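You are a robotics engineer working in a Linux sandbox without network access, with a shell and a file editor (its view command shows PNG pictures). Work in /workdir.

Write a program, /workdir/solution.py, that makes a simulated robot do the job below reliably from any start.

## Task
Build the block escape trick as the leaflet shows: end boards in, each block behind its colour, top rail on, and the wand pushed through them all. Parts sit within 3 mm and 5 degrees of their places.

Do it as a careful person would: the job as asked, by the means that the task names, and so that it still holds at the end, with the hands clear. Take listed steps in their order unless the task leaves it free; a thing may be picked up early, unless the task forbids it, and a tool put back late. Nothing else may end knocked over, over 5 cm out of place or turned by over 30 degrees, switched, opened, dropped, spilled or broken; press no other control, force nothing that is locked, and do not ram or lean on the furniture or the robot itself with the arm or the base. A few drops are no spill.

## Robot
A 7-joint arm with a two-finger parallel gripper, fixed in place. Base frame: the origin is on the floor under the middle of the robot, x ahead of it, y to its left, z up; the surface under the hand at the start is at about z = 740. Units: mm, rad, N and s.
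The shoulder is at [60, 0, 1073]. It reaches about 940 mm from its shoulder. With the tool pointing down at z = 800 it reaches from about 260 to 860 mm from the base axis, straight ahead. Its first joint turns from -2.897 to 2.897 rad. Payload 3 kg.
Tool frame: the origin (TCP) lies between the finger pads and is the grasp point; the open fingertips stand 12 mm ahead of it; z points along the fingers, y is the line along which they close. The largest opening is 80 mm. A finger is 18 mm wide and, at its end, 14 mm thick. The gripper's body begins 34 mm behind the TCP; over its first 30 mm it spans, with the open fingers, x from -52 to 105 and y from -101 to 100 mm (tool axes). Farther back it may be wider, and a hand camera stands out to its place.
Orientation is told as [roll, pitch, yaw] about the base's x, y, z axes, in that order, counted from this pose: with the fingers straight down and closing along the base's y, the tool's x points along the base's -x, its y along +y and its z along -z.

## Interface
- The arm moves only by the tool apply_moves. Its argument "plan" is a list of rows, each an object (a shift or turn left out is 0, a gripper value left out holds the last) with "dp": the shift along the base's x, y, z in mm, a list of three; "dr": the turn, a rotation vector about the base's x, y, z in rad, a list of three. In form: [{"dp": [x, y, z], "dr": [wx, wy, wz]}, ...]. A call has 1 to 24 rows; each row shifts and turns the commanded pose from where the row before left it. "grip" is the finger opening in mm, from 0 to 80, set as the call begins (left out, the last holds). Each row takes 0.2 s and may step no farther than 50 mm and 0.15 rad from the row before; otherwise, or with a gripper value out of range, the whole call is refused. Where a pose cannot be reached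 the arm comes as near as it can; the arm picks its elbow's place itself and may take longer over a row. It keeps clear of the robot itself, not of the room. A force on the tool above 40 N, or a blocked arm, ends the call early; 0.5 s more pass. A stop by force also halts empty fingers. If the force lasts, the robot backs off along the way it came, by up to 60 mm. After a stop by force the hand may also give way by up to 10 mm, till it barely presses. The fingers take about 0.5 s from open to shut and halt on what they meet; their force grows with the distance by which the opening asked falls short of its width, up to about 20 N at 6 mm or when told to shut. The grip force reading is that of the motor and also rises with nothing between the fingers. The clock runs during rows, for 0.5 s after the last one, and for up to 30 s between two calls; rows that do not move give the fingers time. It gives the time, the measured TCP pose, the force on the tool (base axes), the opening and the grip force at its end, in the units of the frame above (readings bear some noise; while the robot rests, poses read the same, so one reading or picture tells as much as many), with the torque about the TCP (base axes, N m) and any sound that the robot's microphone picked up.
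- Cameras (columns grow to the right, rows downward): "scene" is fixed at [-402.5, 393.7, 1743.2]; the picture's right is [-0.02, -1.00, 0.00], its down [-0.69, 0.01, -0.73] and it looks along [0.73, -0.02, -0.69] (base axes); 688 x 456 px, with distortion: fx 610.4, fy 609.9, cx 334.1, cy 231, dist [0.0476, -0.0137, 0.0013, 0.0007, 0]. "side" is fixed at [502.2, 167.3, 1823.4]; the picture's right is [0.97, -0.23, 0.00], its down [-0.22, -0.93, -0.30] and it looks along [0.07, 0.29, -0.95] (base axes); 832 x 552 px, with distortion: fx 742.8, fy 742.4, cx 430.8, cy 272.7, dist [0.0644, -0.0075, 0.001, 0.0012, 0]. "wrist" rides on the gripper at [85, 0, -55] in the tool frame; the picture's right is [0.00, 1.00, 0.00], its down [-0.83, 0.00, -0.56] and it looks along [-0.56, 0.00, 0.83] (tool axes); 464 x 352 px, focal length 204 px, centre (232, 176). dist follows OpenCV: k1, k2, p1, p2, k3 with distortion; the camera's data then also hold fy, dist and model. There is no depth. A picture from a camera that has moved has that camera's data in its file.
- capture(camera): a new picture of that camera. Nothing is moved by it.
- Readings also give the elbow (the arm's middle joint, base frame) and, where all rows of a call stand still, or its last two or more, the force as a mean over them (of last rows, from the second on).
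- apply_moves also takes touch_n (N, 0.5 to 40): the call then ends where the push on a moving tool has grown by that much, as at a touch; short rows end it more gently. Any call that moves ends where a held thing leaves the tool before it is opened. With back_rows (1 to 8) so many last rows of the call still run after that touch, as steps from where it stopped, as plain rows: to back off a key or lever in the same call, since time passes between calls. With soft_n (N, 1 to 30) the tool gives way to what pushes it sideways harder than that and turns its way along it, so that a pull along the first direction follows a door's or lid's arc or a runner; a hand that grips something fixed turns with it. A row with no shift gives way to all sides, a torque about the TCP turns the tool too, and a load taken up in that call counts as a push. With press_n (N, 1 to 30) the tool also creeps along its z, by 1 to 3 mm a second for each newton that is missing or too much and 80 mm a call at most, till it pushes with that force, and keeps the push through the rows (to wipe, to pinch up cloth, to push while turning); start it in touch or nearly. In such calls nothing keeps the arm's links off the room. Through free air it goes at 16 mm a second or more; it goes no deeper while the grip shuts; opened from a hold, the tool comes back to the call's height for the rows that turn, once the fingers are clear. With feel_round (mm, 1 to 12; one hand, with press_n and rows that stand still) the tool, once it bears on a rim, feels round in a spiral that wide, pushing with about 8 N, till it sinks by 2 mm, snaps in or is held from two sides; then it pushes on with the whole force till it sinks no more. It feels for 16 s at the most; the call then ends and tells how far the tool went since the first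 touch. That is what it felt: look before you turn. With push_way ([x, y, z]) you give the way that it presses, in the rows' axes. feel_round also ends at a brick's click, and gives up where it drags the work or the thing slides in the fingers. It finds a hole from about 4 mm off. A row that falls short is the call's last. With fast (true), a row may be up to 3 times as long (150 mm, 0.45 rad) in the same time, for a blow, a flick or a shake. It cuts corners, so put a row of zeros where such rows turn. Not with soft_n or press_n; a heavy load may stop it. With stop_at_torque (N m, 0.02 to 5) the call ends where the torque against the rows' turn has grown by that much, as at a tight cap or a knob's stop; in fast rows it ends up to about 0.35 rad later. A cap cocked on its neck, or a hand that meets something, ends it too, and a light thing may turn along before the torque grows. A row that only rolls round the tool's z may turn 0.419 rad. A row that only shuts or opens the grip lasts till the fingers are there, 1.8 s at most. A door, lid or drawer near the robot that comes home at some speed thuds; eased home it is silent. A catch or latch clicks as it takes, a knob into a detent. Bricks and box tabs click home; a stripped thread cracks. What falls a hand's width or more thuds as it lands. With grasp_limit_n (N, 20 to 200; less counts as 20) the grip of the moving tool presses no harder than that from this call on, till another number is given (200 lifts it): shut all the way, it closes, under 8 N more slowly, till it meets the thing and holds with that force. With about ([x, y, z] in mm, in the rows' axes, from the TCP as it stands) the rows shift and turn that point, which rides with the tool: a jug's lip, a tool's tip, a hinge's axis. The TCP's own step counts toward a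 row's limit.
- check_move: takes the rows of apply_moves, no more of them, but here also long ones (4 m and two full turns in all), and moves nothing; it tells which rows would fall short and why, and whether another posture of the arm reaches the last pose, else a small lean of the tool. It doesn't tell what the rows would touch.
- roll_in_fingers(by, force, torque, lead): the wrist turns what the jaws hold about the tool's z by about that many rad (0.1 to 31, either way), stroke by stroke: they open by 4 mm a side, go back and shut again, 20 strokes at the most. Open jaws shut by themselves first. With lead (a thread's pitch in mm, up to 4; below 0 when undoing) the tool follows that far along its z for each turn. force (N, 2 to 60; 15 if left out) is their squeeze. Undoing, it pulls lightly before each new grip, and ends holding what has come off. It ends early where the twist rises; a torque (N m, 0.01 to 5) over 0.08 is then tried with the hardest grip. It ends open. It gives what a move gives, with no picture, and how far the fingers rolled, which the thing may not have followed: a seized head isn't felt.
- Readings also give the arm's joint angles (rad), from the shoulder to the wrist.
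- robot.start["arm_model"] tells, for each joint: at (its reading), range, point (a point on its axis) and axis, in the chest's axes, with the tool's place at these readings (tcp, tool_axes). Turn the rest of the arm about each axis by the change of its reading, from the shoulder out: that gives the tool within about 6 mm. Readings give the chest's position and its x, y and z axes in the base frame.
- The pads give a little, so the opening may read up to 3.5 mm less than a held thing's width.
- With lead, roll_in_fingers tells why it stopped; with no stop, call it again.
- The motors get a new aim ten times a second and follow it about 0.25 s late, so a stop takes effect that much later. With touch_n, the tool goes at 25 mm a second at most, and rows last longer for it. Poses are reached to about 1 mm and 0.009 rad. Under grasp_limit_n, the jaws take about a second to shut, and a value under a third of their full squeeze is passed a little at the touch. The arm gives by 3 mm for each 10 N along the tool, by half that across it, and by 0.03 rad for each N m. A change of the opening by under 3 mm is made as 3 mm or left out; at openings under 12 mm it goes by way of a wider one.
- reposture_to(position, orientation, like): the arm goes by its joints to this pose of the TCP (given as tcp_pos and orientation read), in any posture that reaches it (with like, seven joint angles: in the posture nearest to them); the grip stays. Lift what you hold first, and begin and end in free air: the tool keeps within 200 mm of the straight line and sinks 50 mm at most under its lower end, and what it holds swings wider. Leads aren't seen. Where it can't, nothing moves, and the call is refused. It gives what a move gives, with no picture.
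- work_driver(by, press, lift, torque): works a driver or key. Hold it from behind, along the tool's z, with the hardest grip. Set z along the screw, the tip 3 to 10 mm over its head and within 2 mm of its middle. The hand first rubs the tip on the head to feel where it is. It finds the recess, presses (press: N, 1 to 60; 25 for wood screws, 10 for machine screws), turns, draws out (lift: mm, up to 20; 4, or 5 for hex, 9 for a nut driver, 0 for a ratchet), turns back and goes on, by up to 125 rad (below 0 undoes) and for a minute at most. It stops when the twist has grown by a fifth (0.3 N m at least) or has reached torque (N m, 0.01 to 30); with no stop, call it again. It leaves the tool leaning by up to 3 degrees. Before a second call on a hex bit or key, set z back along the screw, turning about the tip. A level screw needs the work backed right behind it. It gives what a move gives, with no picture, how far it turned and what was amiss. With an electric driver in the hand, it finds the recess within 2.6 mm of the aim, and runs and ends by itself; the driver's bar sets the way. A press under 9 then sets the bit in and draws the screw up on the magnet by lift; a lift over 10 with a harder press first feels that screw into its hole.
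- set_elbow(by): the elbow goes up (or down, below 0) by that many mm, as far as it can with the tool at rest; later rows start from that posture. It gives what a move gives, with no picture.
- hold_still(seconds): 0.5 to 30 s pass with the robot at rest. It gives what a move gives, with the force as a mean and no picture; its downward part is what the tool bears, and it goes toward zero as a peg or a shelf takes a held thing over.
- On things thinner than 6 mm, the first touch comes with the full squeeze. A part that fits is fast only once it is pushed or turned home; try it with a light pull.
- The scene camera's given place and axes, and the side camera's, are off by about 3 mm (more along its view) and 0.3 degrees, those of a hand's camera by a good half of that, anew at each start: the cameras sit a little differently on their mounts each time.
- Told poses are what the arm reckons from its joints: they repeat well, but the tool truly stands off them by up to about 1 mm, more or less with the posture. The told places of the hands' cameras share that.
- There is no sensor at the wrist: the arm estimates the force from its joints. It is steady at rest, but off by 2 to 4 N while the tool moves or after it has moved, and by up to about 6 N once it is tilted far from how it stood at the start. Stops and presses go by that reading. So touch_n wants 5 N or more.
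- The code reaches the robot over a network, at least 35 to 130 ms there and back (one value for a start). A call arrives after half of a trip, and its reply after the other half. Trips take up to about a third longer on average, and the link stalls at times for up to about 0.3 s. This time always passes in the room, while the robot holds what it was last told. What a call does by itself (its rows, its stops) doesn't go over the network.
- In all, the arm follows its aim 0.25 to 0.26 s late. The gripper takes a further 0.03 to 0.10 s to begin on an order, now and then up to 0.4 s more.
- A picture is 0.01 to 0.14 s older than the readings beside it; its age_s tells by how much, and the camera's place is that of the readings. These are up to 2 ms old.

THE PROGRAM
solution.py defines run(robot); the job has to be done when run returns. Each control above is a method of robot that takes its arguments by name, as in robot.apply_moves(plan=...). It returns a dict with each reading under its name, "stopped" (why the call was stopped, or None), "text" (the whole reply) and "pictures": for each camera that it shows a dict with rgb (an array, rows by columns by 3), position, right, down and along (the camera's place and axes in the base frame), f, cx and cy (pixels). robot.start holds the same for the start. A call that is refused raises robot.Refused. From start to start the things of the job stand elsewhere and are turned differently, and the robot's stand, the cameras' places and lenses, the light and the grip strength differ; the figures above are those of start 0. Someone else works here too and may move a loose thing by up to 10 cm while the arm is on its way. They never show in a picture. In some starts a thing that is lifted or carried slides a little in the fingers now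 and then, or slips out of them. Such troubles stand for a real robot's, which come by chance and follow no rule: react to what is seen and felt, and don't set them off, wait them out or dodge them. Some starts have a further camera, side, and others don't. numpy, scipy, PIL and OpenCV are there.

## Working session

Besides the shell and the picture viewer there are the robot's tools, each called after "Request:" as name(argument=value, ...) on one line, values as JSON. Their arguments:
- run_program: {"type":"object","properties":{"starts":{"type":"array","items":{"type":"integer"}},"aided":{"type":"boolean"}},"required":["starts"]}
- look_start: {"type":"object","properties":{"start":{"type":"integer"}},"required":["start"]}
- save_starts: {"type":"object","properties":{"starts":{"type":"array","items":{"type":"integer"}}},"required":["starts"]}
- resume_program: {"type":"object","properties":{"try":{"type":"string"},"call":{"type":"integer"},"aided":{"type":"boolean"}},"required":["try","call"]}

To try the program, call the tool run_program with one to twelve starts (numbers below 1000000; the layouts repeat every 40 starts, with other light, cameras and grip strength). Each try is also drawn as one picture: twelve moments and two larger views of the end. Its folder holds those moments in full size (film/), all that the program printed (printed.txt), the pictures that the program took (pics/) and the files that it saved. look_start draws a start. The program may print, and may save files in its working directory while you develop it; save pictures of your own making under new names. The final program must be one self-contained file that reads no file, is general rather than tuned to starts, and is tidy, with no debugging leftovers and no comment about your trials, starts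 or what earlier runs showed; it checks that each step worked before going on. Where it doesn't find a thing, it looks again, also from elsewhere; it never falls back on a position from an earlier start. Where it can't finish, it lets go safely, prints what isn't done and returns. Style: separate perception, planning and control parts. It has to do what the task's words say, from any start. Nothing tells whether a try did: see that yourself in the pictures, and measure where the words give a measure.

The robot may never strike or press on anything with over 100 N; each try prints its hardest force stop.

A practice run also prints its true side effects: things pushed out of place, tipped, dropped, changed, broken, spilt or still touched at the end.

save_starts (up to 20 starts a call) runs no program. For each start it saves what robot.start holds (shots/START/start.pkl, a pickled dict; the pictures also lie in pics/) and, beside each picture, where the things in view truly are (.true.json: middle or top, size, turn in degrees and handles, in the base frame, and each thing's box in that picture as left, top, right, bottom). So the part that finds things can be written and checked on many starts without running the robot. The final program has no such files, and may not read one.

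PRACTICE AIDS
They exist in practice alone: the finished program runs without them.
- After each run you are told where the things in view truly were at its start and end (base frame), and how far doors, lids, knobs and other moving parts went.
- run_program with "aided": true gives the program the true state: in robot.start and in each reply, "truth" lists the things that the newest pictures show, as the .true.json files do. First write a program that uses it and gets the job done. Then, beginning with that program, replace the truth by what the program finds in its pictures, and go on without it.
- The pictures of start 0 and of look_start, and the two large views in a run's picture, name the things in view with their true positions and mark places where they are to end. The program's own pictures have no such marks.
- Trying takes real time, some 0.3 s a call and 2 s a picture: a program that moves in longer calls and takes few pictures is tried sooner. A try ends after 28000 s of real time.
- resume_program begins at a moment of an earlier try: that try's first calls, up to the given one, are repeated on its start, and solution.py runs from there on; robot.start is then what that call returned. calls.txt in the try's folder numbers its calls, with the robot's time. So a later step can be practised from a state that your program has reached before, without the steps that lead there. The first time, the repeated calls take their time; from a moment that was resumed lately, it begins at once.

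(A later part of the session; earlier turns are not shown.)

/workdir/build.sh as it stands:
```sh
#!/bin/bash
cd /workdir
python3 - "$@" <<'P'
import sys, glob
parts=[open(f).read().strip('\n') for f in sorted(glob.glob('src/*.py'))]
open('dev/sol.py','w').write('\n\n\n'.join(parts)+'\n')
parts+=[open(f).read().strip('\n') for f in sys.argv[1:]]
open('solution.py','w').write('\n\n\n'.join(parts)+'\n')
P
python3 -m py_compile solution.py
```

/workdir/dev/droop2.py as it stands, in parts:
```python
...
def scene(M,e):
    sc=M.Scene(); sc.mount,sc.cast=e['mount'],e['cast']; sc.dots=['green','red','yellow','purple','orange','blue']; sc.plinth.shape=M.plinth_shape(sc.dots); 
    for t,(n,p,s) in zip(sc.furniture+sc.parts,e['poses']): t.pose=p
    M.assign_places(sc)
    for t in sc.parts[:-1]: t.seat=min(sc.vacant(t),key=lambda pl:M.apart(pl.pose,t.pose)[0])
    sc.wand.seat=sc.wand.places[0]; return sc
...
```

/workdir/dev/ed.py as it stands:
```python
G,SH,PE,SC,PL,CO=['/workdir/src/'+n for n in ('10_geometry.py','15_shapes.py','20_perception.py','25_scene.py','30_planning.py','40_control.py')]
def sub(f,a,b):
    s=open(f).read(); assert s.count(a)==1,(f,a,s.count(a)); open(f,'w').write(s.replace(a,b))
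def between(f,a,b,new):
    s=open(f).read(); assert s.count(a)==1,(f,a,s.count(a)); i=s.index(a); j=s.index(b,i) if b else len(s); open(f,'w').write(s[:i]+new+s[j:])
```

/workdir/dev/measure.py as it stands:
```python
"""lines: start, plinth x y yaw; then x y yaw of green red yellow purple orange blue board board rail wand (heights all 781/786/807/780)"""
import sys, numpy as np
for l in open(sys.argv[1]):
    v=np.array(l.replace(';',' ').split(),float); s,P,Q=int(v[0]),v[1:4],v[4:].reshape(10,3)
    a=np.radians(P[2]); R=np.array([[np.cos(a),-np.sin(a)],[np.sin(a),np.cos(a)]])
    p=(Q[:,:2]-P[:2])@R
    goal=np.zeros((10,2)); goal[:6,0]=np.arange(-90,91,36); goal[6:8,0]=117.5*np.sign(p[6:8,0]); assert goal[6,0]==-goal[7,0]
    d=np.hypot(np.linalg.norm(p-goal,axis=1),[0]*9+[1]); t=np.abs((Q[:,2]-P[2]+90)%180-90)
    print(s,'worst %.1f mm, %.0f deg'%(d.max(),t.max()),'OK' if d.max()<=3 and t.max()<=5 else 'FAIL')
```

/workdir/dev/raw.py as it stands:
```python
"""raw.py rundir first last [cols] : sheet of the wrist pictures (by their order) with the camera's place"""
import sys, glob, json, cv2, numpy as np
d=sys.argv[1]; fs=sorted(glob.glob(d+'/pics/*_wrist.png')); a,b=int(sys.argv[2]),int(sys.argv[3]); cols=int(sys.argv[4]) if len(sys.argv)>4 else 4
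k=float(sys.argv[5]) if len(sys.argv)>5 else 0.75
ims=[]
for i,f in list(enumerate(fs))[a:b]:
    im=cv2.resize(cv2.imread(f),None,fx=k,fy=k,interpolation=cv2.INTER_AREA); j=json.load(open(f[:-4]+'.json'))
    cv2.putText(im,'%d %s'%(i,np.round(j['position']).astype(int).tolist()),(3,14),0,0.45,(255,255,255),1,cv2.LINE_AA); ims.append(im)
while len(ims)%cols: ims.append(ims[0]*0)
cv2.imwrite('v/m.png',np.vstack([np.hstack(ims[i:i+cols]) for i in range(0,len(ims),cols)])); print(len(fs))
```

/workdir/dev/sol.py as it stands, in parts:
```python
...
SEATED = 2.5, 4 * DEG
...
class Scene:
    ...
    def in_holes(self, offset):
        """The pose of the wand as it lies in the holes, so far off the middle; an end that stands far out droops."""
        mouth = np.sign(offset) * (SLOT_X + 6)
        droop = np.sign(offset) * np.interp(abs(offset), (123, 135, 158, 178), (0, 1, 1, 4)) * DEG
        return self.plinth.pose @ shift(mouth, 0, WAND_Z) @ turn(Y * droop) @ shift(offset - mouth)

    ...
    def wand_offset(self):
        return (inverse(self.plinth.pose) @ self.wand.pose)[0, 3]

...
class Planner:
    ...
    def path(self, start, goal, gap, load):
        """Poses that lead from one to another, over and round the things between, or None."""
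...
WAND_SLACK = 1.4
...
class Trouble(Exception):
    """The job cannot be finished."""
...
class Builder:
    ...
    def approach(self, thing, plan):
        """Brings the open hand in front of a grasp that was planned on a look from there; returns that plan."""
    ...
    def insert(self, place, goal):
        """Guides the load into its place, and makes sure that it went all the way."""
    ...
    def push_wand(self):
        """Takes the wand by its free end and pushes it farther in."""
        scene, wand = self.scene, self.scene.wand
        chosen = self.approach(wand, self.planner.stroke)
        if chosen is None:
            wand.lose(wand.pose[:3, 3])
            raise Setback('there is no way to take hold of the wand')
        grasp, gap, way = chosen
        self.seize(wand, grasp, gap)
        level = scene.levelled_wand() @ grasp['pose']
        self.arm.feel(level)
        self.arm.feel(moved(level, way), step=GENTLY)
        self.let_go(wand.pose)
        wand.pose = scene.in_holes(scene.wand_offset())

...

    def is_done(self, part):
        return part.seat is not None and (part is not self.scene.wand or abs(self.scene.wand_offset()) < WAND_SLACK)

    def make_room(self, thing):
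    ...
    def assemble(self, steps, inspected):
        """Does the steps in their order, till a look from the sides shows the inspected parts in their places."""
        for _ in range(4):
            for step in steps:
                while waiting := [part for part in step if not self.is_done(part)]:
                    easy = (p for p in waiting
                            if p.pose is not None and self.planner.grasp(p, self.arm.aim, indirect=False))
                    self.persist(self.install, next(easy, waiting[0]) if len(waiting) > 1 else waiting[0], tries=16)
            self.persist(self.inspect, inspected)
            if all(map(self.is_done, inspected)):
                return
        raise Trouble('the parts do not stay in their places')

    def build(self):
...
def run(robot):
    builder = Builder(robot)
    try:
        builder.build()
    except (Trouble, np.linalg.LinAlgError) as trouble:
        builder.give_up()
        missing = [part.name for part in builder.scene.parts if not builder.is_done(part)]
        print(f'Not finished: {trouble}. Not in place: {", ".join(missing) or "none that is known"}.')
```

Request:
run_program(starts=[1146,1147,1148,1149,1150,1151,1152,1153,1154,1155])

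```text
start 1146: the program ran to its end; ended at 373 s after 210 calls; force stops 0; side effects: none; picture: runs/051_start1146/film.png
truly, at the start (base frame, mm): weighted plinth middle [476.0, 445.0, 755.0], turned -127.0 degrees; green block middle [344.0, 665.0, 762.0], turned -48.0 degrees; red block middle [349.0, 573.0, 762.0], turned -37.0 degrees; yellow block middle [296.0, 710.0, 762.0], turned -127.0 degrees; purple block middle [252.0, 663.0, 762.0], turned -43.0 degrees; orange block middle [393.0, 620.0, 762.0], turned 47.0 degrees; blue block middle [298.0, 629.0, 762.0], turned -113.0 degrees; end board middle [360.0, 741.0, 774.0], turned -43.0 degrees; end board middle [419.0, 687.0, 774.0], turned -43.0 degrees; top rail middle [861.0, 329.0, 762.0], turned -43.0 degrees; black wand middle [827.0, 292.0, 762.0], turned -43.0 degrees; block tray middle [346.0, 666.0, 746.0], turned -43.0 degrees
truly, at the end (base frame, mm): weighted plinth middle [475.0, 444.0, 755.0], turned -127.0 degrees; green block middle [531.0, 516.0, 781.0], turned -127.0 degrees; red block middle [508.0, 487.0, 781.0], turned -128.0 degrees; yellow block middle [486.0, 458.0, 781.0], turned -127.0 degrees; purple block middle [465.0, 430.0, 781.0], turned -127.0 degrees; orange block middle [443.0, 401.0, 781.0], turned 53.0 degrees; blue block middle [422.0, 372.0, 781.0], turned -127.0 degrees; end board middle [547.0, 538.0, 786.0], turned -127.0 degrees; end board middle [405.0, 350.0, 786.0], turned -127.0 degrees; top rail middle [476.0, 443.0, 807.0], turned 53.0 degrees; black wand middle [476.0, 444.0, 780.0], turned 53.0 degrees; block escape leaflet middle [668.0, 701.0, 873.0], turned -51.0 degrees; block tray middle [346.0, 666.0,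 746.0], turned -43.0 degrees; wand tray middle [846.0, 313.0, 751.0], turned -43.0 degrees

start 1147: the program ran to its end; ended at 413 s after 249 calls; force stops 0; side effects: none; picture: runs/051_start1147/film.png
truly, at the start (base frame, mm): weighted plinth middle [524.0, -76.0, 755.0], turned -126.0 degrees; green block middle [637.0, 205.0, 762.0], turned -100.0 degrees; red block middle [567.0, 146.0, 762.0], turned -89.0 degrees; yellow block middle [643.0, 271.0, 762.0], turned -179.0 degrees; purple block middle [579.0, 277.0, 762.0], turned -95.0 degrees; orange block middle [630.0, 140.0, 762.0], turned -5.0 degrees; blue block middle [573.0, 211.0, 762.0], turned -5.0 degrees; end board middle [707.0, 239.0, 774.0], turned -95.0 degrees; end board middle [700.0, 159.0, 774.0], turned -95.0 degrees; top rail middle [742.0, -340.0, 762.0], turned -90.0 degrees; black wand middle [692.0, -340.0, 762.0], turned -90.0 degrees; block tray middle [639.0, 205.0, 746.0], turned -95.0 degrees; red t-shirt middle [644.0, 477.0, 790.0], its own corners (two of the hem, then the upper outer ends) [[601.0, 378.0, 746.0], [619.0, 410.0, 745.0], [684.0, 380.0, 774.0], [669.0, 380.0, 748.0]], the middle of its top edge [666.0, 535.0, 823.0], 12% lying open; washing basket middle [650.0, 480.0, 782.0], turned -180.0 degrees
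truly, at the end (base frame, mm): weighted plinth middle [525.0, -76.0, 755.0], turned -126.0 degrees; green block middle [578.0, -3.0, 781.0], turned -126.0 degrees; red block middle [557.0, -32.0, 781.0], turned -126.0 degrees; yellow block middle [536.0, -61.0, 781.0], turned -126.0 degrees; purple block middle [514.0, -90.0, 781.0], turned -126.0 degrees; orange block middle [493.0, -119.0, 781.0], turned 54.0 degrees; blue block middle [472.0, -148.0, 781.0], turned -126.0 degrees; end board middle [594.0, 19.0, 786.0], turned -126.0 degrees; end board middle [456.0, -170.0, 786.0], turned -126.0 degrees; top rail middle [526.0, -75.0, 807.0], turned 54.0 degrees; black wand middle [524.0, -76.0, 780.0], turned -126.0 degrees; block tray middle [639.0, 205.0, 746.0], turned -95.0 degrees; block escape leaflet middle [894.0, 11.0, 873.0], turned -89.0 degrees; wand tray middle [721.0, -339.0, 751.0], turned -90.0 degrees; red t-shirt middle [644.0, 477.0, 790.0], its own corners (two of the hem, then the upper outer ends) [[601.0, 378.0, 746.0], [619.0, 410.0, 745.0], [684.0, 380.0, 774.0], [669.0, 380.0, 748.0]], the middle of its top edge [666.0, 535.0, 823.0], 12% lying open; washing basket middle [650.0, 480.0, 782.0], turned -180.0 degrees

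start 1148: the program ran to its end; ended at 382 s after 232 calls; force stops 0; side effects: none; picture: runs/051_start1148/film.png
truly, at the start (base frame, mm): weighted plinth middle [554.0, 111.0, 755.0], turned 24.0 degrees; green block middle [619.0, 351.0, 762.0], turned -99.0 degrees; red block middle [551.0, 289.0, 762.0], turned -88.0 degrees; yellow block middle [623.0, 417.0, 762.0], turned -178.0 degrees; purple block middle [559.0, 421.0, 762.0], turned -94.0 degrees; orange block middle [610.0, 270.0, 762.0], turned -128.0 degrees; blue block middle [541.0, 341.0, 762.0], turned -65.0 degrees; end board middle [688.0, 387.0, 774.0], turned -94.0 degrees; end board middle [683.0, 307.0, 774.0], turned -94.0 degrees; top rail middle [742.0, -190.0, 762.0], turned -90.0 degrees; black wand middle [692.0, -190.0, 762.0], turned -90.0 degrees; block tray middle [621.0, 351.0, 746.0], turned -94.0 degrees
truly, at the end (base frame, mm): weighted plinth middle [554.0, 110.0, 755.0], turned 24.0 degrees; green block middle [472.0, 74.0, 781.0], turned -156.0 degrees; red block middle [504.0, 88.0, 781.0], turned -156.0 degrees; yellow block middle [538.0, 103.0, 781.0], turned -156.0 degrees; purple block middle [571.0, 118.0, 781.0], turned -156.0 degrees; orange block middle [603.0, 132.0, 781.0], turned -156.0 degrees; blue block middle [636.0, 147.0, 781.0], turned -156.0 degrees; end board middle [661.0, 158.0, 786.0], turned -156.0 degrees; end board middle [446.0, 62.0, 786.0], turned -156.0 degrees; top rail middle [554.0, 111.0, 807.0], turned 24.0 degrees; black wand middle [555.0, 110.0, 780.0], turned -156.0 degrees; block escape leaflet middle [895.0, 130.0, 873.0], turned -90.0 degrees; block tray middle [621.0, 350.0, 746.0],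 turned -94.0 degrees; wand tray middle [720.0, -190.0, 751.0], turned -90.0 degrees

start 1149: the program ran to its end; ended at 385 s after 220 calls; force stops 0; side effects: none; picture: runs/051_start1149/film.png
truly, at the start (base frame, mm): weighted plinth middle [507.0, 413.0, 755.0], turned -63.0 degrees; green block middle [314.0, 716.0, 762.0], turned -62.0 degrees; red block middle [295.0, 626.0, 762.0], turned -51.0 degrees; yellow block middle [278.0, 772.0, 762.0], turned -141.0 degrees; purple block middle [224.0, 737.0, 762.0], turned -57.0 degrees; orange block middle [351.0, 671.0, 762.0], turned -151.0 degrees; blue block middle [260.0, 681.0, 762.0], turned 33.0 degrees; end board middle [349.0, 786.0, 774.0], turned -57.0 degrees; end board middle [392.0, 718.0, 774.0], turned -57.0 degrees; top rail middle [751.0, 445.0, 762.0], turned -45.0 degrees; black wand middle [716.0, 410.0, 762.0], turned -45.0 degrees
truly, at the end (base frame, mm): weighted plinth middle [507.0, 413.0, 755.0], turned -63.0 degrees; green block middle [466.0, 494.0, 781.0], turned -62.0 degrees; red block middle [483.0, 462.0, 781.0], turned -63.0 degrees; yellow block middle [499.0, 430.0, 781.0], turned 118.0 degrees; purple block middle [516.0, 398.0, 781.0], turned -63.0 degrees; orange block middle [532.0, 366.0, 781.0], turned 117.0 degrees; blue block middle [549.0, 334.0, 781.0], turned -62.0 degrees; end board middle [453.0, 518.0, 786.0], turned -63.0 degrees; end board middle [562.0, 309.0, 786.0], turned -63.0 degrees; top rail middle [507.0, 414.0, 807.0], turned -62.0 degrees; black wand middle [508.0, 413.0, 780.0], turned -62.0 degrees; block tray middle [315.0, 717.0, 746.0], turned -57.0 degrees; block escape leaflet middle [662.0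, 749.0, 873.0], turned -44.0 degrees; wand tray middle [736.0, 430.0, 751.0], turned -45.0 degrees

start 1150: the program ran to its end; ended at 429 s after 234 calls; force stops 0; side effects: none; picture: runs/051_start1150/film.png
truly, at the start (base frame, mm): weighted plinth middle [496.0, 306.0, 755.0], turned -85.0 degrees; green block middle [362.0, 589.0, 762.0], turned -51.0 degrees; red block middle [363.0, 497.0, 762.0], turned -40.0 degrees; yellow block middle [329.0, 626.0, 762.0], turned -31.0 degrees; purple block middle [271.0, 592.0, 762.0], turned -46.0 degrees; orange block middle [409.0, 542.0, 762.0], turned 44.0 degrees; blue block middle [317.0, 544.0, 762.0], turned 44.0 degrees; end board middle [383.0, 665.0, 774.0], turned -46.0 degrees; end board middle [438.0, 607.0, 774.0], turned -46.0 degrees; top rail middle [836.0, 284.0, 762.0], turned -45.0 degrees; black wand middle [800.0, 249.0, 762.0], turned -45.0 degrees; block tray middle [364.0, 591.0, 746.0], turned -46.0 degrees
truly, at the end (base frame, mm): weighted plinth middle [496.0, 305.0, 755.0], turned -85.0 degrees; green block middle [488.0, 394.0, 781.0], turned -86.0 degrees; red block middle [491.0, 358.0, 781.0], turned -85.0 degrees; yellow block middle [494.0, 323.0, 781.0], turned -85.0 degrees; purple block middle [497.0, 287.0, 781.0], turned -85.0 degrees; orange block middle [500.0, 250.0, 781.0], turned 95.0 degrees; blue block middle [503.0, 215.0, 781.0], turned 95.0 degrees; end board middle [505.0, 188.0, 786.0], turned -85.0 degrees; end board middle [486.0, 422.0, 786.0], turned -85.0 degrees; top rail middle [496.0, 306.0, 807.0], turned 95.0 degrees; black wand middle [495.0, 305.0, 780.0], turned 95.0 degrees; block tray middle [364.0,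 591.0, 746.0], turned -46.0 degrees; block escape leaflet middle [707.0, 626.0, 873.0], turned -46.0 degrees; wand tray middle [820.0, 269.0, 751.0], turned -45.0 degrees

start 1151: the program ran to its end; ended at 403 s after 223 calls; force stops 0; side effects: none; picture: runs/051_start1151/film.png
truly, at the start (base frame, mm): weighted plinth middle [554.0, 4.0, 755.0], turned 75.0 degrees; green block middle [617.0, 334.0, 762.0], turned -96.0 degrees; red block middle [553.0, 268.0, 762.0], turned -85.0 degrees; yellow block middle [618.0, 400.0, 762.0], turned -175.0 degrees; purple block middle [554.0, 400.0, 762.0], turned -91.0 degrees; orange block middle [628.0, 282.0, 762.0], turned -116.0 degrees; blue block middle [553.0, 334.0, 762.0], turned -1.0 degrees; end board middle [685.0, 373.0, 774.0], turned -91.0 degrees; end board middle [684.0, 293.0, 774.0], turned -91.0 degrees; top rail middle [742.0, -190.0, 762.0], turned -90.0 degrees; black wand middle [692.0, -190.0, 762.0], turned -90.0 degrees; block tray middle [619.0, 334.0, 746.0], turned -91.0 degrees; red t-shirt middle [644.0, 626.0, 790.0], its own corners (two of the hem, then the upper outer ends) [[601.0, 528.0, 746.0], [619.0, 560.0, 745.0], [684.0, 530.0, 774.0], [669.0, 530.0, 748.0]], the middle of its top edge [666.0, 684.0, 823.0], 12% lying open
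truly, at the end (base frame, mm): weighted plinth middle [554.0, 3.0, 755.0], turned 75.0 degrees; green block middle [530.0, -84.0, 781.0], turned -105.0 degrees; red block middle [540.0, -49.0, 781.0], turned -105.0 degrees; yellow block middle [549.0, -14.0, 781.0], turned 75.0 degrees; purple block middle [559.0, 20.0, 781.0], turned -105.0 degrees; orange block middle [568.0, 55.0, 781.0], turned -105.0 degrees; blue block middle [578.0, 90.0, 781.0], turned -105.0 degrees; end board middle [584.0, 117.0, 786.0], turned -105.0 degrees; end board middle [523.0, -110.0, 786.0], turned -105.0 degrees; top rail middle [554.0, 3.0, 807.0], turned -105.0 degrees; black wand middle [554.0, 4.0, 780.0], turned 75.0 degrees; block tray middle [619.0, 334.0, 746.0], turned -91.0 degrees; block escape leaflet middle [895.0, 130.0, 873.0], turned -90.0 degrees; wand tray middle [721.0, -190.0, 751.0], turned -90.0 degrees

start 1152: the program ran to its end; ended at 346 s after 202 calls; force stops 0; side effects: none; picture: runs/051_start1152/film.png
truly, at the start (base frame, mm): weighted plinth middle [528.0, 317.0, 755.0], turned 138.0 degrees; green block middle [348.0, 583.0, 762.0], turned -58.0 degrees; red block middle [336.0, 492.0, 762.0], turned -47.0 degrees; yellow block middle [309.0, 636.0, 762.0], turned -137.0 degrees; purple block middle [258.0, 598.0, 762.0], turned -53.0 degrees; orange block middle [388.0, 530.0, 762.0], turned 37.0 degrees; blue block middle [297.0, 545.0, 762.0], turned 37.0 degrees; end board middle [378.0, 655.0, 774.0], turned -53.0 degrees; end board middle [426.0, 591.0, 774.0], turned -53.0 degrees; top rail middle [836.0, 284.0, 762.0], turned -45.0 degrees; black wand middle [800.0, 249.0, 762.0], turned -45.0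 degrees
truly, at the end (base frame, mm): weighted plinth middle [528.0, 317.0, 755.0], turned 138.0 degrees; green block middle [594.0, 258.0, 781.0], turned -42.0 degrees; red block middle [568.0, 281.0, 781.0], turned -42.0 degrees; yellow block middle [541.0, 305.0, 781.0], turned 138.0 degrees; purple block middle [514.0, 329.0, 781.0], turned -42.0 degrees; orange block middle [487.0, 353.0, 781.0], turned -42.0 degrees; blue block middle [460.0, 377.0, 781.0], turned -42.0 degrees; end board middle [440.0, 395.0, 786.0], turned -41.0 degrees; end board middle [616.0, 239.0, 786.0], turned -42.0 degrees; top rail middle [528.0, 317.0, 807.0], turned -42.0 degrees; black wand middle [527.0, 317.0, 780.0], turned 138.0 degrees; block tray middle [350.0, 584.0, 746.0], turned -53.0 degrees; block escape leaflet middle [724.0, 614.0, 873.0], turned -44.0 degrees; wand tray middle [819.0, 268.0, 751.0], turned -45.0 degrees; red t-shirt middle [189.0, 792.0, 790.0], its own corners (two of the hem, then the upper outer ends) [[229.0, 692.0, 746.0], [219.0, 728.0, 745.0], [286.0, 752.0, 774.0], [276.0, 742.0, 748.0]], the middle of its top edge [164.0, 849.0, 823.0], 12% lying open

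start 1153: the program ran to its end; ended at 354 s after 203 calls; force stops 0; side effects: none; picture: runs/051_start1153/film.png
truly, at the start (base frame, mm): weighted plinth middle [528.0, -63.0, 755.0], turned -99.0 degrees; green block middle [621.0, 373.0, 762.0], turned 14.0 degrees; red block middle [574.0, 287.0, 762.0], turned -78.0 degrees; yellow block middle [623.0, 426.0, 762.0], turned -168.0 degrees; purple block middle [541.0, 417.0, 762.0], turned 102.0 degrees; orange block middle [641.0, 283.0, 762.0], turned 145.0 degrees; blue block middle [567.0, 353.0, 762.0], turned 6.0 degrees; end board middle [692.0, 407.0, 774.0], turned -84.0 degrees; end board middle [701.0, 328.0, 774.0], turned -84.0 degrees; top rail middle [738.0, -211.0, 762.0], turned -90.0 degrees; black wand middle [688.0, -211.0, 762.0], turned -90.0 degrees; block tray middle [632.0, 360.0, 746.0], turned -84.0 degrees
truly, at the end (base frame, mm): weighted plinth middle [528.0, -63.0, 755.0], turned -99.0 degrees; green block middle [543.0, 26.0, 781.0], turned -99.0 degrees; red block middle [537.0, -9.0, 781.0], turned -100.0 degrees; yellow block middle [531.0, -44.0, 781.0], turned 81.0 degrees; purple block middle [525.0, -80.0, 781.0], turned 81.0 degrees; orange block middle [519.0, -115.0, 781.0], turned 81.0 degrees; blue block middle [514.0, -151.0, 781.0], turned -99.0 degrees; end board middle [547.0, 53.0, 786.0], turned -99.0 degrees; end board middle [509.0, -178.0, 786.0], turned -99.0 degrees; top rail middle [528.0, -62.0, 807.0], turned -99.0 degrees; black wand middle [528.0, -63.0, 780.0], turned 81.0 degrees; block tray middle [632.0, 360.0, 746.0], turned -84.0 degrees; block escape leaflet middle [895.0, 130.0, 873.0], turned -90.0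 degrees; wand tray middle [715.0, -210.0, 751.0], turned -90.0 degrees

start 1154: the program ran to its end; ended at 369 s after 210 calls; force stops 0; side effects: none; picture: runs/051_start1154/film.png
truly, at the start (base frame, mm): weighted plinth middle [518.0, -170.0, 755.0], turned 118.0 degrees; green block middle [640.0, 134.0, 762.0], turned -92.0 degrees; red block middle [579.0, 65.0, 762.0], turned -81.0 degrees; yellow block middle [636.0, 200.0, 762.0], turned -171.0 degrees; purple block middle [572.0, 197.0, 762.0], turned -87.0 degrees; orange block middle [643.0, 68.0, 762.0], turned 3.0 degrees; blue block middle [576.0, 131.0, 762.0], turned 3.0 degrees; end board middle [704.0, 178.0, 774.0], turned -87.0 degrees; end board middle [709.0, 98.0, 774.0], turned -87.0 degrees; top rail middle [741.0, -414.0, 762.0], turned -87.0 degrees; black wand middle [691.0, -416.0, 762.0], turned -87.0 degrees; block tray middle [642.0, 134.0, 746.0], turned -87.0 degrees; block escape leaflet middle [899.0, -22.0, 873.0], turned -91.0 degrees
truly, at the end (base frame, mm): weighted plinth middle [518.0, -170.0, 755.0], turned 118.0 degrees; green block middle [560.0, -250.0, 781.0], turned -62.0 degrees; red block middle [543.0, -218.0, 781.0], turned -63.0 degrees; yellow block middle [527.0, -186.0, 781.0], turned 118.0 degrees; purple block middle [510.0, -154.0, 781.0], turned -62.0 degrees; orange block middle [493.0, -122.0, 781.0], turned -62.0 degrees; blue block middle [477.0, -91.0, 781.0], turned -62.0 degrees; end board middle [463.0, -66.0, 786.0], turned -62.0 degrees; end board middle [573.0, -274.0, 786.0], turned -62.0 degrees; top rail middle [518.0, -169.0, 807.0], turned -62.0 degrees; black wand middle [518.0, -170.0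, 780.0], turned -62.0 degrees; block tray middle [642.0, 134.0, 746.0], turned -87.0 degrees; block escape leaflet middle [899.0, -22.0, 873.0], turned -91.0 degrees

start 1155: the program ran to its end; ended at 480 s after 276 calls; force stops 0; side effects: none; picture: runs/051_start1155/film.png
truly, at the start (base frame, mm): weighted plinth middle [516.0, 51.0, 755.0], turned 165.0 degrees; green block middle [628.0, 270.0, 762.0], turned -95.0 degrees; red block middle [579.0, 217.0, 762.0], turned -9.0 degrees; yellow block middle [628.0, 336.0, 762.0], turned -174.0 degrees; purple block middle [564.0, 336.0, 762.0], turned -90.0 degrees; orange block middle [628.0, 204.0, 762.0], turned 0.0 degrees; blue block middle [564.0, 270.0, 762.0], turned 0.0 degrees; end board middle [695.0, 310.0, 774.0], turned -90.0 degrees; end board middle [695.0, 230.0, 774.0], turned -90.0 degrees; top rail middle [737.0, -306.0, 762.0], turned -88.0 degrees; black wand middle [687.0, -308.0, 762.0], turned -88.0 degrees; wand tray middle [715.0, -307.0, 751.0], turned -88.0 degrees
truly, at the end (base frame, mm): weighted plinth middle [513.0, 53.0, 755.0], turned 165.0 degrees; green block middle [601.0, 30.0, 781.0], turned 165.0 degrees; red block middle [566.0, 39.0, 781.0], turned -15.0 degrees; yellow block middle [531.0, 48.0, 781.0], turned 165.0 degrees; purple block middle [497.0, 58.0, 781.0], turned -15.0 degrees; orange block middle [461.0, 67.0, 781.0], turned -15.0 degrees; blue block middle [427.0, 76.0, 781.0], turned 165.0 degrees; end board middle [400.0, 83.0, 786.0], turned -15.0 degrees; end board middle [627.0, 23.0, 786.0], turned 165.0 degrees; top rail middle [513.0, 53.0, 807.0], turned -15.0 degrees; black wand middle [512.0, 53.0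, 780.0], turned 165.0 degrees; block tray middle [630.0, 270.0, 746.0], turned -90.0 degrees
Not finished: the parts do not stay in their places. Not in place: wand.
```

```bash
cd /workdir && cat > dev/end051.txt <<'EOF'
1146 475 444 -127; 531 516 -127; 508 487 -128; 486 458 -127; 465 430 -127; 443 401 53; 422 372 -127; 547 538 -127; 405 350 -127; 476 443 53; 476 444 53
1147 525 -76 -126; 578 -3 -126; 557 -32 -126; 536 -61 -126; 514 -90 -126; 493 -119 54; 472 -148 -126; 594 19 -126; 456 -170 -126; 526 -75 54; 524 -76 -126
1148 554 110 24; 472 74 -156; 504 88 -156; 538 103 -156; 571 118 -156; 603 132 -156; 636 147 -156; 661 158 -156; 446 62 -156; 554 111 24; 555 110 -156
1149 507 413 -63; 466 494 -62; 483 462 -63; 499 430 118; 516 398 -63; 532 366 117; 549 334 -62; 453 518 -63; 562 309 -63; 507 414 -62; 508 413 -62
1150 496 305 -85; 488 394 -86; 491 358 -85; 494 323 -85; 497 287 -85; 500 250 95; 503 215 95; 505 188 -85; 486 422 -85; 496 306 95; 495 305 95
1151 554 3 75; 530 -84 -105; 540 -49 -105; 549 -14 75; 559 20 -105; 568 55 -105; 578 90 -105; 584 117 -105; 523 -110 -105; 554 3 -105; 554 4 75
1152 528 317 138; 594 258 -42; 568 281 -42; 541 305 138; 514 329 -42; 487 353 -42; 460 377 -42; 440 395 -41; 616 239 -42; 528 317 -42; 527 317 138
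1153 528 -63 -99; 543 26 -99; 537 -9 -100; 531 -44 81; 525 -80 81; 519 -115 81; 514 -151 -99; 547 53 -99; 509 -178 -99; 528 -62 -99; 528 -63 81
1154 518 -170 118; 560 -250 -62; 543 -218 -63; 527 -186 118; 510 -154 -62; 493 -122 -62; 477 -91 -62; 463 -66 -62; 573 -274 -62; 518 -169 -62; 518 -170 -62
1155 513 53 165; 601 30 165; 566 39 -15; 531 48 165; 497 58 -15; 461 67 -15; 427 76 165; 400 83 -15; 627 23 165; 513 53 -15; 512 53 165
EOF
python3 dev/measure.py dev/end051.txt | tr '\n' ';'; echo; awk '{print $1":"$2 substr($4,1,1)}' runs/051_start1155/calls.txt | sed -n 180,280p | tr '\n' ' ' | fold -w 200; N=$(ls runs/051_start1155/pics/*_wrist.png | wc -l); python3 dev/raw.py runs/051_start1155 $((N-16)) $N 4 0.75
```

```text
1146 worst 1.8 mm, 1 deg OK;1147 worst 1.4 mm, 0 deg OK;1148 worst 1.4 mm, 0 deg OK;1149 worst 1.8 mm, 1 deg OK;1150 worst 1.4 mm, 1 deg OK;1151 worst 1.4 mm, 0 deg OK;1152 worst 1.5 mm, 1 deg OK;1153 worst 1.4 mm, 1 deg OK;1154 worst 1.3 mm, 1 deg OK;1155 worst 1.4 mm, 0 deg OK;
180:315.1a 181:316.1a 182:317.2a 183:322.9a 184:325.2a 185:325.3c 186:326.5a 187:327.9a 188:328.9a 189:328.9c 190:332.6a 191:332.6c 192:337.9a 193:339.3a 194:340.6a 195:340.7c 196:342.6a 197:342.6c 19
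8:344.5a 199:346.3a 200:347.7a 201:348.5a 202:350.9a 203:352.2a 204:353.6a 205:355.7a 206:355.8c 207:357.5a 208:359.3a 209:360.7a 210:361.5a 211:366.9a 212:368.1a 213:369.5a 214:371.1a 215:371.2c 216:
373.1a 217:374.9a 218:376.3a 219:377.1a 220:382.5a 221:383.3a 222:384.7a 223:386.1a 224:387.7a 225:387.8c 226:389.5a 227:391.3a 228:392.7a 229:393.5a 230:397.5a 231:398.9a 232:400.3a 233:405.8a 234:40
9.8a 235:409.9c 236:414.8a 237:414.9c 238:418.9a 239:419.0c 240:420.9a 241:422.7a 242:424.1a 243:424.9a 244:425.7a 245:426.9a 246:428.3a 247:430.8a 248:430.9c 249:435.8a 250:435.9c 251:440.5a 252:440.
6c 253:442.5a 254:444.3a 255:445.7a 256:446.5a 257:447.3a 258:448.5a 259:449.9a 260:452.8a 261:452.9c 262:457.8a 263:457.8c 264:462.5a 265:462.6c 266:464.5a 267:466.3a 268:467.7a 269:468.5a 270:469.3a
 271:470.7a 272:472.1a 273:474.6a 274:474.6c 275:479.5a 276:479.6c 63
```

View /workdir/v/m.png

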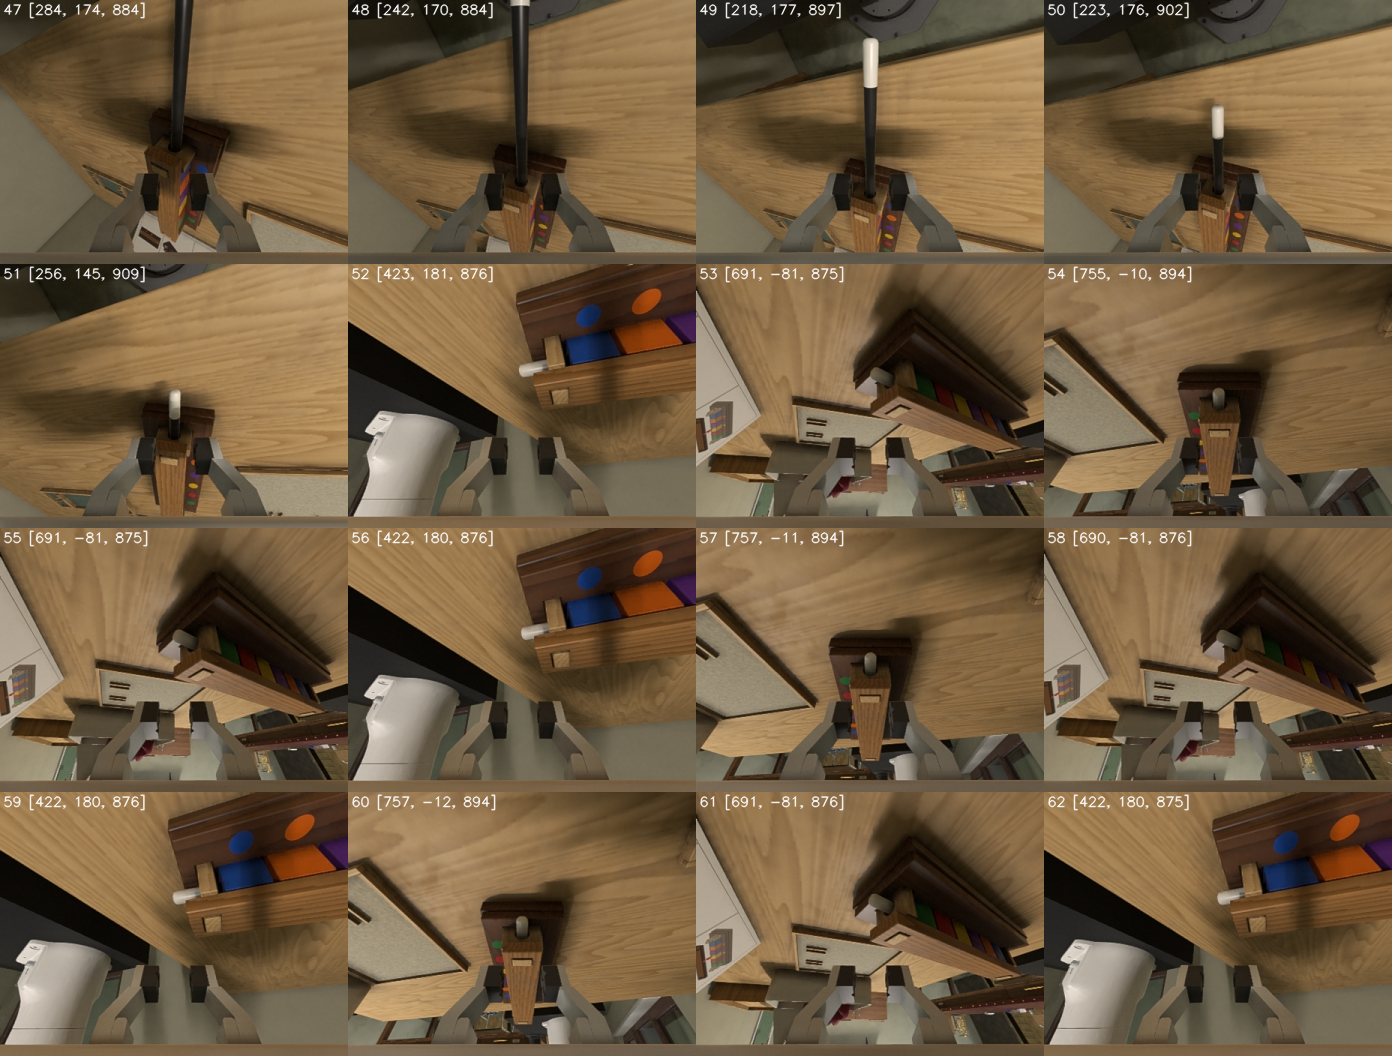

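```bash
cd /workdir && python3 - <<'EOF'
import sys; sys.path.insert(0,'dev')
from ed import *
sub(CO,'''        scene, wand = self.scene, self.scene.wand
        chosen = self.approach(wand, self.planner.stroke)
''','''        scene, wand, known = self.scene, self.scene.wand, self.scene.wand_offset()

        def stroke(_, hand):
            """A small offset is known better from the sides than from the look along the wand."""
            if abs(known) < 8 and abs(scene.wand_offset() - known) < 4:
                wand.pose = scene.in_holes(known)
            return self.planner.stroke(wand, hand)

        chosen = self.approach(wand, stroke)
''')
sub(CO,'''    def is_done(self, part):
        return part.seat is not None and (part is not self.scene.wand or abs(self.scene.wand_offset()) < WAND_SLACK)
''','''    def is_in_place(self, part, slack=SEATED[0]):
        return part.seat is not None and (part is not self.scene.wand or abs(self.scene.wand_offset()) < slack)

    def is_done(self, part):
        """The wand is centred more closely than it has to be, for its offset is not seen exactly."""
        return self.is_in_place(part, WAND_SLACK)
''')
sub(CO,'''        raise Trouble('the parts do not stay in their places')
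''','''        if not all(map(self.is_in_place, inspected)):
            raise Trouble('the parts do not stay in their places')
''')
sub(CO,"if not builder.is_done(part)]","if not builder.is_in_place(part)]")
EOF
./build.sh dev/hook.py
```

```text
(no output)
```

Request:
resume_program(try="051_start1155", call=237, aided=true)

```text
start 1155: the program crashed; ended at 415 s after 0 calls; force stops 0; side effects: none; picture: runs/052_start1155/film.png
truly, at the start (base frame, mm): weighted plinth middle [516.0, 51.0, 755.0], turned 165.0 degrees; green block middle [628.0, 270.0, 762.0], turned -95.0 degrees; red block middle [579.0, 217.0, 762.0], turned -9.0 degrees; yellow block middle [628.0, 336.0, 762.0], turned -174.0 degrees; purple block middle [564.0, 336.0, 762.0], turned -90.0 degrees; orange block middle [628.0, 204.0, 762.0], turned 0.0 degrees; blue block middle [564.0, 270.0, 762.0], turned 0.0 degrees; end board middle [695.0, 310.0, 774.0], turned -90.0 degrees; end board middle [695.0, 230.0, 774.0], turned -90.0 degrees; top rail middle [737.0, -306.0, 762.0], turned -88.0 degrees; black wand middle [687.0, -308.0, 762.0], turned -88.0 degrees; wand tray middle [715.0, -307.0, 751.0], turned -88.0 degrees
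truly, at the end (base frame, mm): weighted plinth middle [513.0, 53.0, 755.0], turned 165.0 degrees; green block middle [601.0, 30.0, 781.0], turned 165.0 degrees; red block middle [566.0, 39.0, 781.0], turned -15.0 degrees; yellow block middle [531.0, 48.0, 781.0], turned 165.0 degrees; purple block middle [497.0, 58.0, 781.0], turned -15.0 degrees; orange block middle [461.0, 67.0, 781.0], turned -15.0 degrees; blue block middle [427.0, 76.0, 781.0], turned 165.0 degrees; end board middle [400.0, 83.0, 786.0], turned -15.0 degrees; end board middle [627.0, 23.0, 786.0], turned 165.0 degrees; top rail middle [513.0, 53.0, 807.0], turned -15.0 degrees; black wand middle [511.0, 54.0, 780.0], turned 165.0 degrees; block escape leaflet middle [895.0, 30.0, 873.0], turned -90.0 degrees; block tray middle [630.0, 270.0, 746.0], turned -90.0 degrees; wand tray middle [715.0, -307.0, 751.0], turned -88.0 degrees
Traceback (most recent call last):
  File "solution.py", line 2365, in run
    _run(Proxy(robot))
    ~~~~^^^^^^^^^^^^^^
  File "solution.py", line 2234, in run
    builder = Builder(robot)
  File "solution.py", line 1774, in __init__
    self.heading = heading_of(start['pictures']['scene'])
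                              ~~~~~~~~~~~~~~~~~^^^^^^^^^
KeyError: 'scene'
```

Request:
resume_program(try="041_start1052", call=207, aided=true)

```text
start 1052: the program crashed; ended at 395 s after 0 calls; force stops 0; side effects: none; picture: runs/053_start1052/film.png
truly, at the start (base frame, mm): weighted plinth middle [619.0, 261.0, 755.0], turned -46.0 degrees; green block middle [359.0, 578.0, 762.0], turned -41.0 degrees; red block middle [374.0, 488.0, 762.0], turned -30.0 degrees; yellow block middle [305.0, 617.0, 762.0], turned -120.0 degrees; purple block middle [267.0, 566.0, 762.0], turned -36.0 degrees; orange block middle [412.0, 539.0, 762.0], turned 54.0 degrees; blue block middle [321.0, 527.0, 762.0], turned 54.0 degrees; end board middle [366.0, 656.0, 774.0], turned -36.0 degrees; end board middle [430.0, 609.0, 774.0], turned -36.0 degrees; top rail middle [824.0, 288.0, 762.0], turned -42.0 degrees; black wand middle [790.0, 251.0, 762.0], turned -42.0 degrees
truly, at the end (base frame, mm): weighted plinth middle [619.0, 261.0, 755.0], turned -46.0 degrees; green block middle [556.0, 326.0, 781.0], turned -46.0 degrees; red block middle [581.0, 300.0, 781.0], turned -46.0 degrees; yellow block middle [606.0, 274.0, 781.0], turned 134.0 degrees; purple block middle [631.0, 248.0, 781.0], turned -47.0 degrees; orange block middle [656.0, 221.0, 781.0], turned -46.0 degrees; blue block middle [681.0, 196.0, 783.0], turned -46.0 degrees; end board middle [700.0, 177.0, 787.0], turned -46.0 degrees; end board middle [537.0, 346.0, 786.0], turned -46.0 degrees; top rail middle [619.0, 262.0, 807.0], turned -46.0 degrees; black wand middle [623.0, 257.0, 781.0], turned 134.0 degrees; wand tray middle [809.0, 272.0, 751.0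], turned -42.0 degrees
Traceback (most recent call last):
  File "solution.py", line 2365, in run
    _run(Proxy(robot))
    ~~~~^^^^^^^^^^^^^^
  File "solution.py", line 2234, in run
    builder = Builder(robot)
  File "solution.py", line 1774, in __init__
    self.heading = heading_of(start['pictures']['scene'])
                              ~~~~~~~~~~~~~~~~~^^^^^^^^^
KeyError: 'scene'
```

```bash
cd /workdir && grep -ln "arm_model" dev/*.py | grep -v "dev/sol" ; ls dev/*.py | tr '\n' ' '
```

```text
dev/plantest.py
dev/t75.py
dev/t76.py
dev/t81.py
dev/base.py dev/cal0.py dev/calls.py dev/collect.py dev/crops.py dev/dims.py dev/droop.py dev/droop2.py dev/droptest.py dev/e40.py dev/e41.py dev/e42.py dev/e43.py dev/e44.py dev/e45.py dev/e46.py dev/e47.py dev/e48.py dev/e49.py dev/e50.py dev/e51.py dev/e52.py dev/e53.py dev/e54.py dev/e55.py dev/ed.py dev/exp_drag.py dev/exp_near.py dev/flat.py dev/gf.py dev/hook.py dev/hueplot.py dev/hues.py dev/insstat.py dev/layouts.py dev/meas1.py dev/measure.py dev/miss.py dev/mksurv.py dev/mont.py dev/moved.py dev/moved4.py dev/pics.py dev/plantest.py dev/railstat.py dev/raw.py dev/resume275.py dev/same.py dev/shove2.py dev/shove3.py dev/shove4.py dev/shove5.py dev/sol.py dev/sol_a.py dev/sol_b.py dev/sol_old.py dev/summ.py dev/t1.py dev/t10.py dev/t11.py dev/t12.py dev/t13.py dev/t14.py dev/t15.py dev/t16.py dev/t17.py dev/t18.py dev/t19.py dev/t2.py dev/t20.py dev/t21.py dev/t22.py dev/t23.py dev/t24.py dev/t25.py dev/t26.py dev/t27.py dev/t28.py dev/t29.py dev/t3.py dev/t30.py dev/t31.py dev/t32.py dev/t33.py dev/t34.py dev/t35.py dev/t36.py dev/t37.py dev/t38.py dev/t39.py dev/t4.py dev/t40.py dev/t41.py dev/t42.py dev/t43.py dev/t44.py dev/t45.py dev/t46.py dev/t47.py dev/t48.py dev/t49.py dev/t5.py dev/t50.py dev/t51.py dev/t52.py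 dev/t53.py dev/t54.py dev/t55.py dev/t6.py dev/t60.py dev/t61.py dev/t62.py dev/t63.py dev/t64.py dev/t65.py dev/t66.py dev/t67.py dev/t7.py dev/t70.py dev/t71.py dev/t72.py dev/t73.py dev/t74.py dev/t75.py dev/t76.py dev/t77.py dev/t78.py dev/t79.py dev/t8.py dev/t80.py dev/t81.py dev/t82.py dev/t9.py dev/top.py dev/u.py dev/vis.py 
```

```bash
cd /workdir && cat build.sh && ls && wc -l src/*.py && diff -r src_ctx13 src
```

```text
#!/bin/bash
cd /workdir
python3 - "$@" <<'P'
import sys, glob
parts=[open(f).read().strip('\n') for f in sorted(glob.glob('src/*.py'))]
open('dev/sol.py','w').write('\n\n\n'.join(parts)+'\n')
parts+=[open(f).read().strip('\n') for f in sys.argv[1:]]
open('solution.py','w').write('\n\n\n'.join(parts)+'\n')
P
python3 -m py_compile solution.py
__pycache__
build.sh
dev
pics
runs
shots
solution.py
solution_run040.py
solution_run051.py
src
src_ctx10
src_ctx11
src_ctx12
src_ctx13
src_ctx8
src_ctx9
start0
surveys
tabl.py
v
   194 src/10_geometry.py
   255 src/15_shapes.py
   360 src/20_perception.py
   337 src/25_scene.py
   509 src/30_planning.py
   575 src/40_control.py
  2230 total
diff -r src_ctx13/40_control.py src/40_control.py
476,477c476,484
<         scene, wand = self.scene, self.scene.wand
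<         chosen = self.approach(wand, self.planner.stroke)
---
>         scene, wand, known = self.scene, self.scene.wand, self.scene.wand_offset()
> 
>         def stroke(_, hand):
>             """A small offset is known better from the sides than from the look along the wand."""
>             if abs(known) < 8 and abs(scene.wand_offset() - known) < 4:
>                 wand.pose = scene.in_holes(known)
>             return self.planner.stroke(wand, hand)
> 
>         chosen = self.approach(wand, stroke)
490a498,500
>     def is_in_place(self, part, slack=SEATED[0]):
>         return part.seat is not None and (part is not self.scene.wand or abs(self.scene.wand_offset()) < slack)
> 
492c502,503
<         return part.seat is not None and (part is not self.scene.wand or abs(self.scene.wand_offset()) < WAND_SLACK)
---
>         """The wand is centred more closely than it has to be, for its offset is not seen exactly."""
>         return self.is_in_place(part, WAND_SLACK)
534c545,546
<         raise Trouble('the parts do not stay in their places')
---
>         if not all(map(self.is_in_place, inspected)):
>             raise Trouble('the parts do not stay in their places')
562c574
<         missing = [part.name for part in builder.scene.parts if not builder.is_done(part)]
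---
>         missing = [part.name for part in builder.scene.parts if not builder.is_in_place(part)]
```

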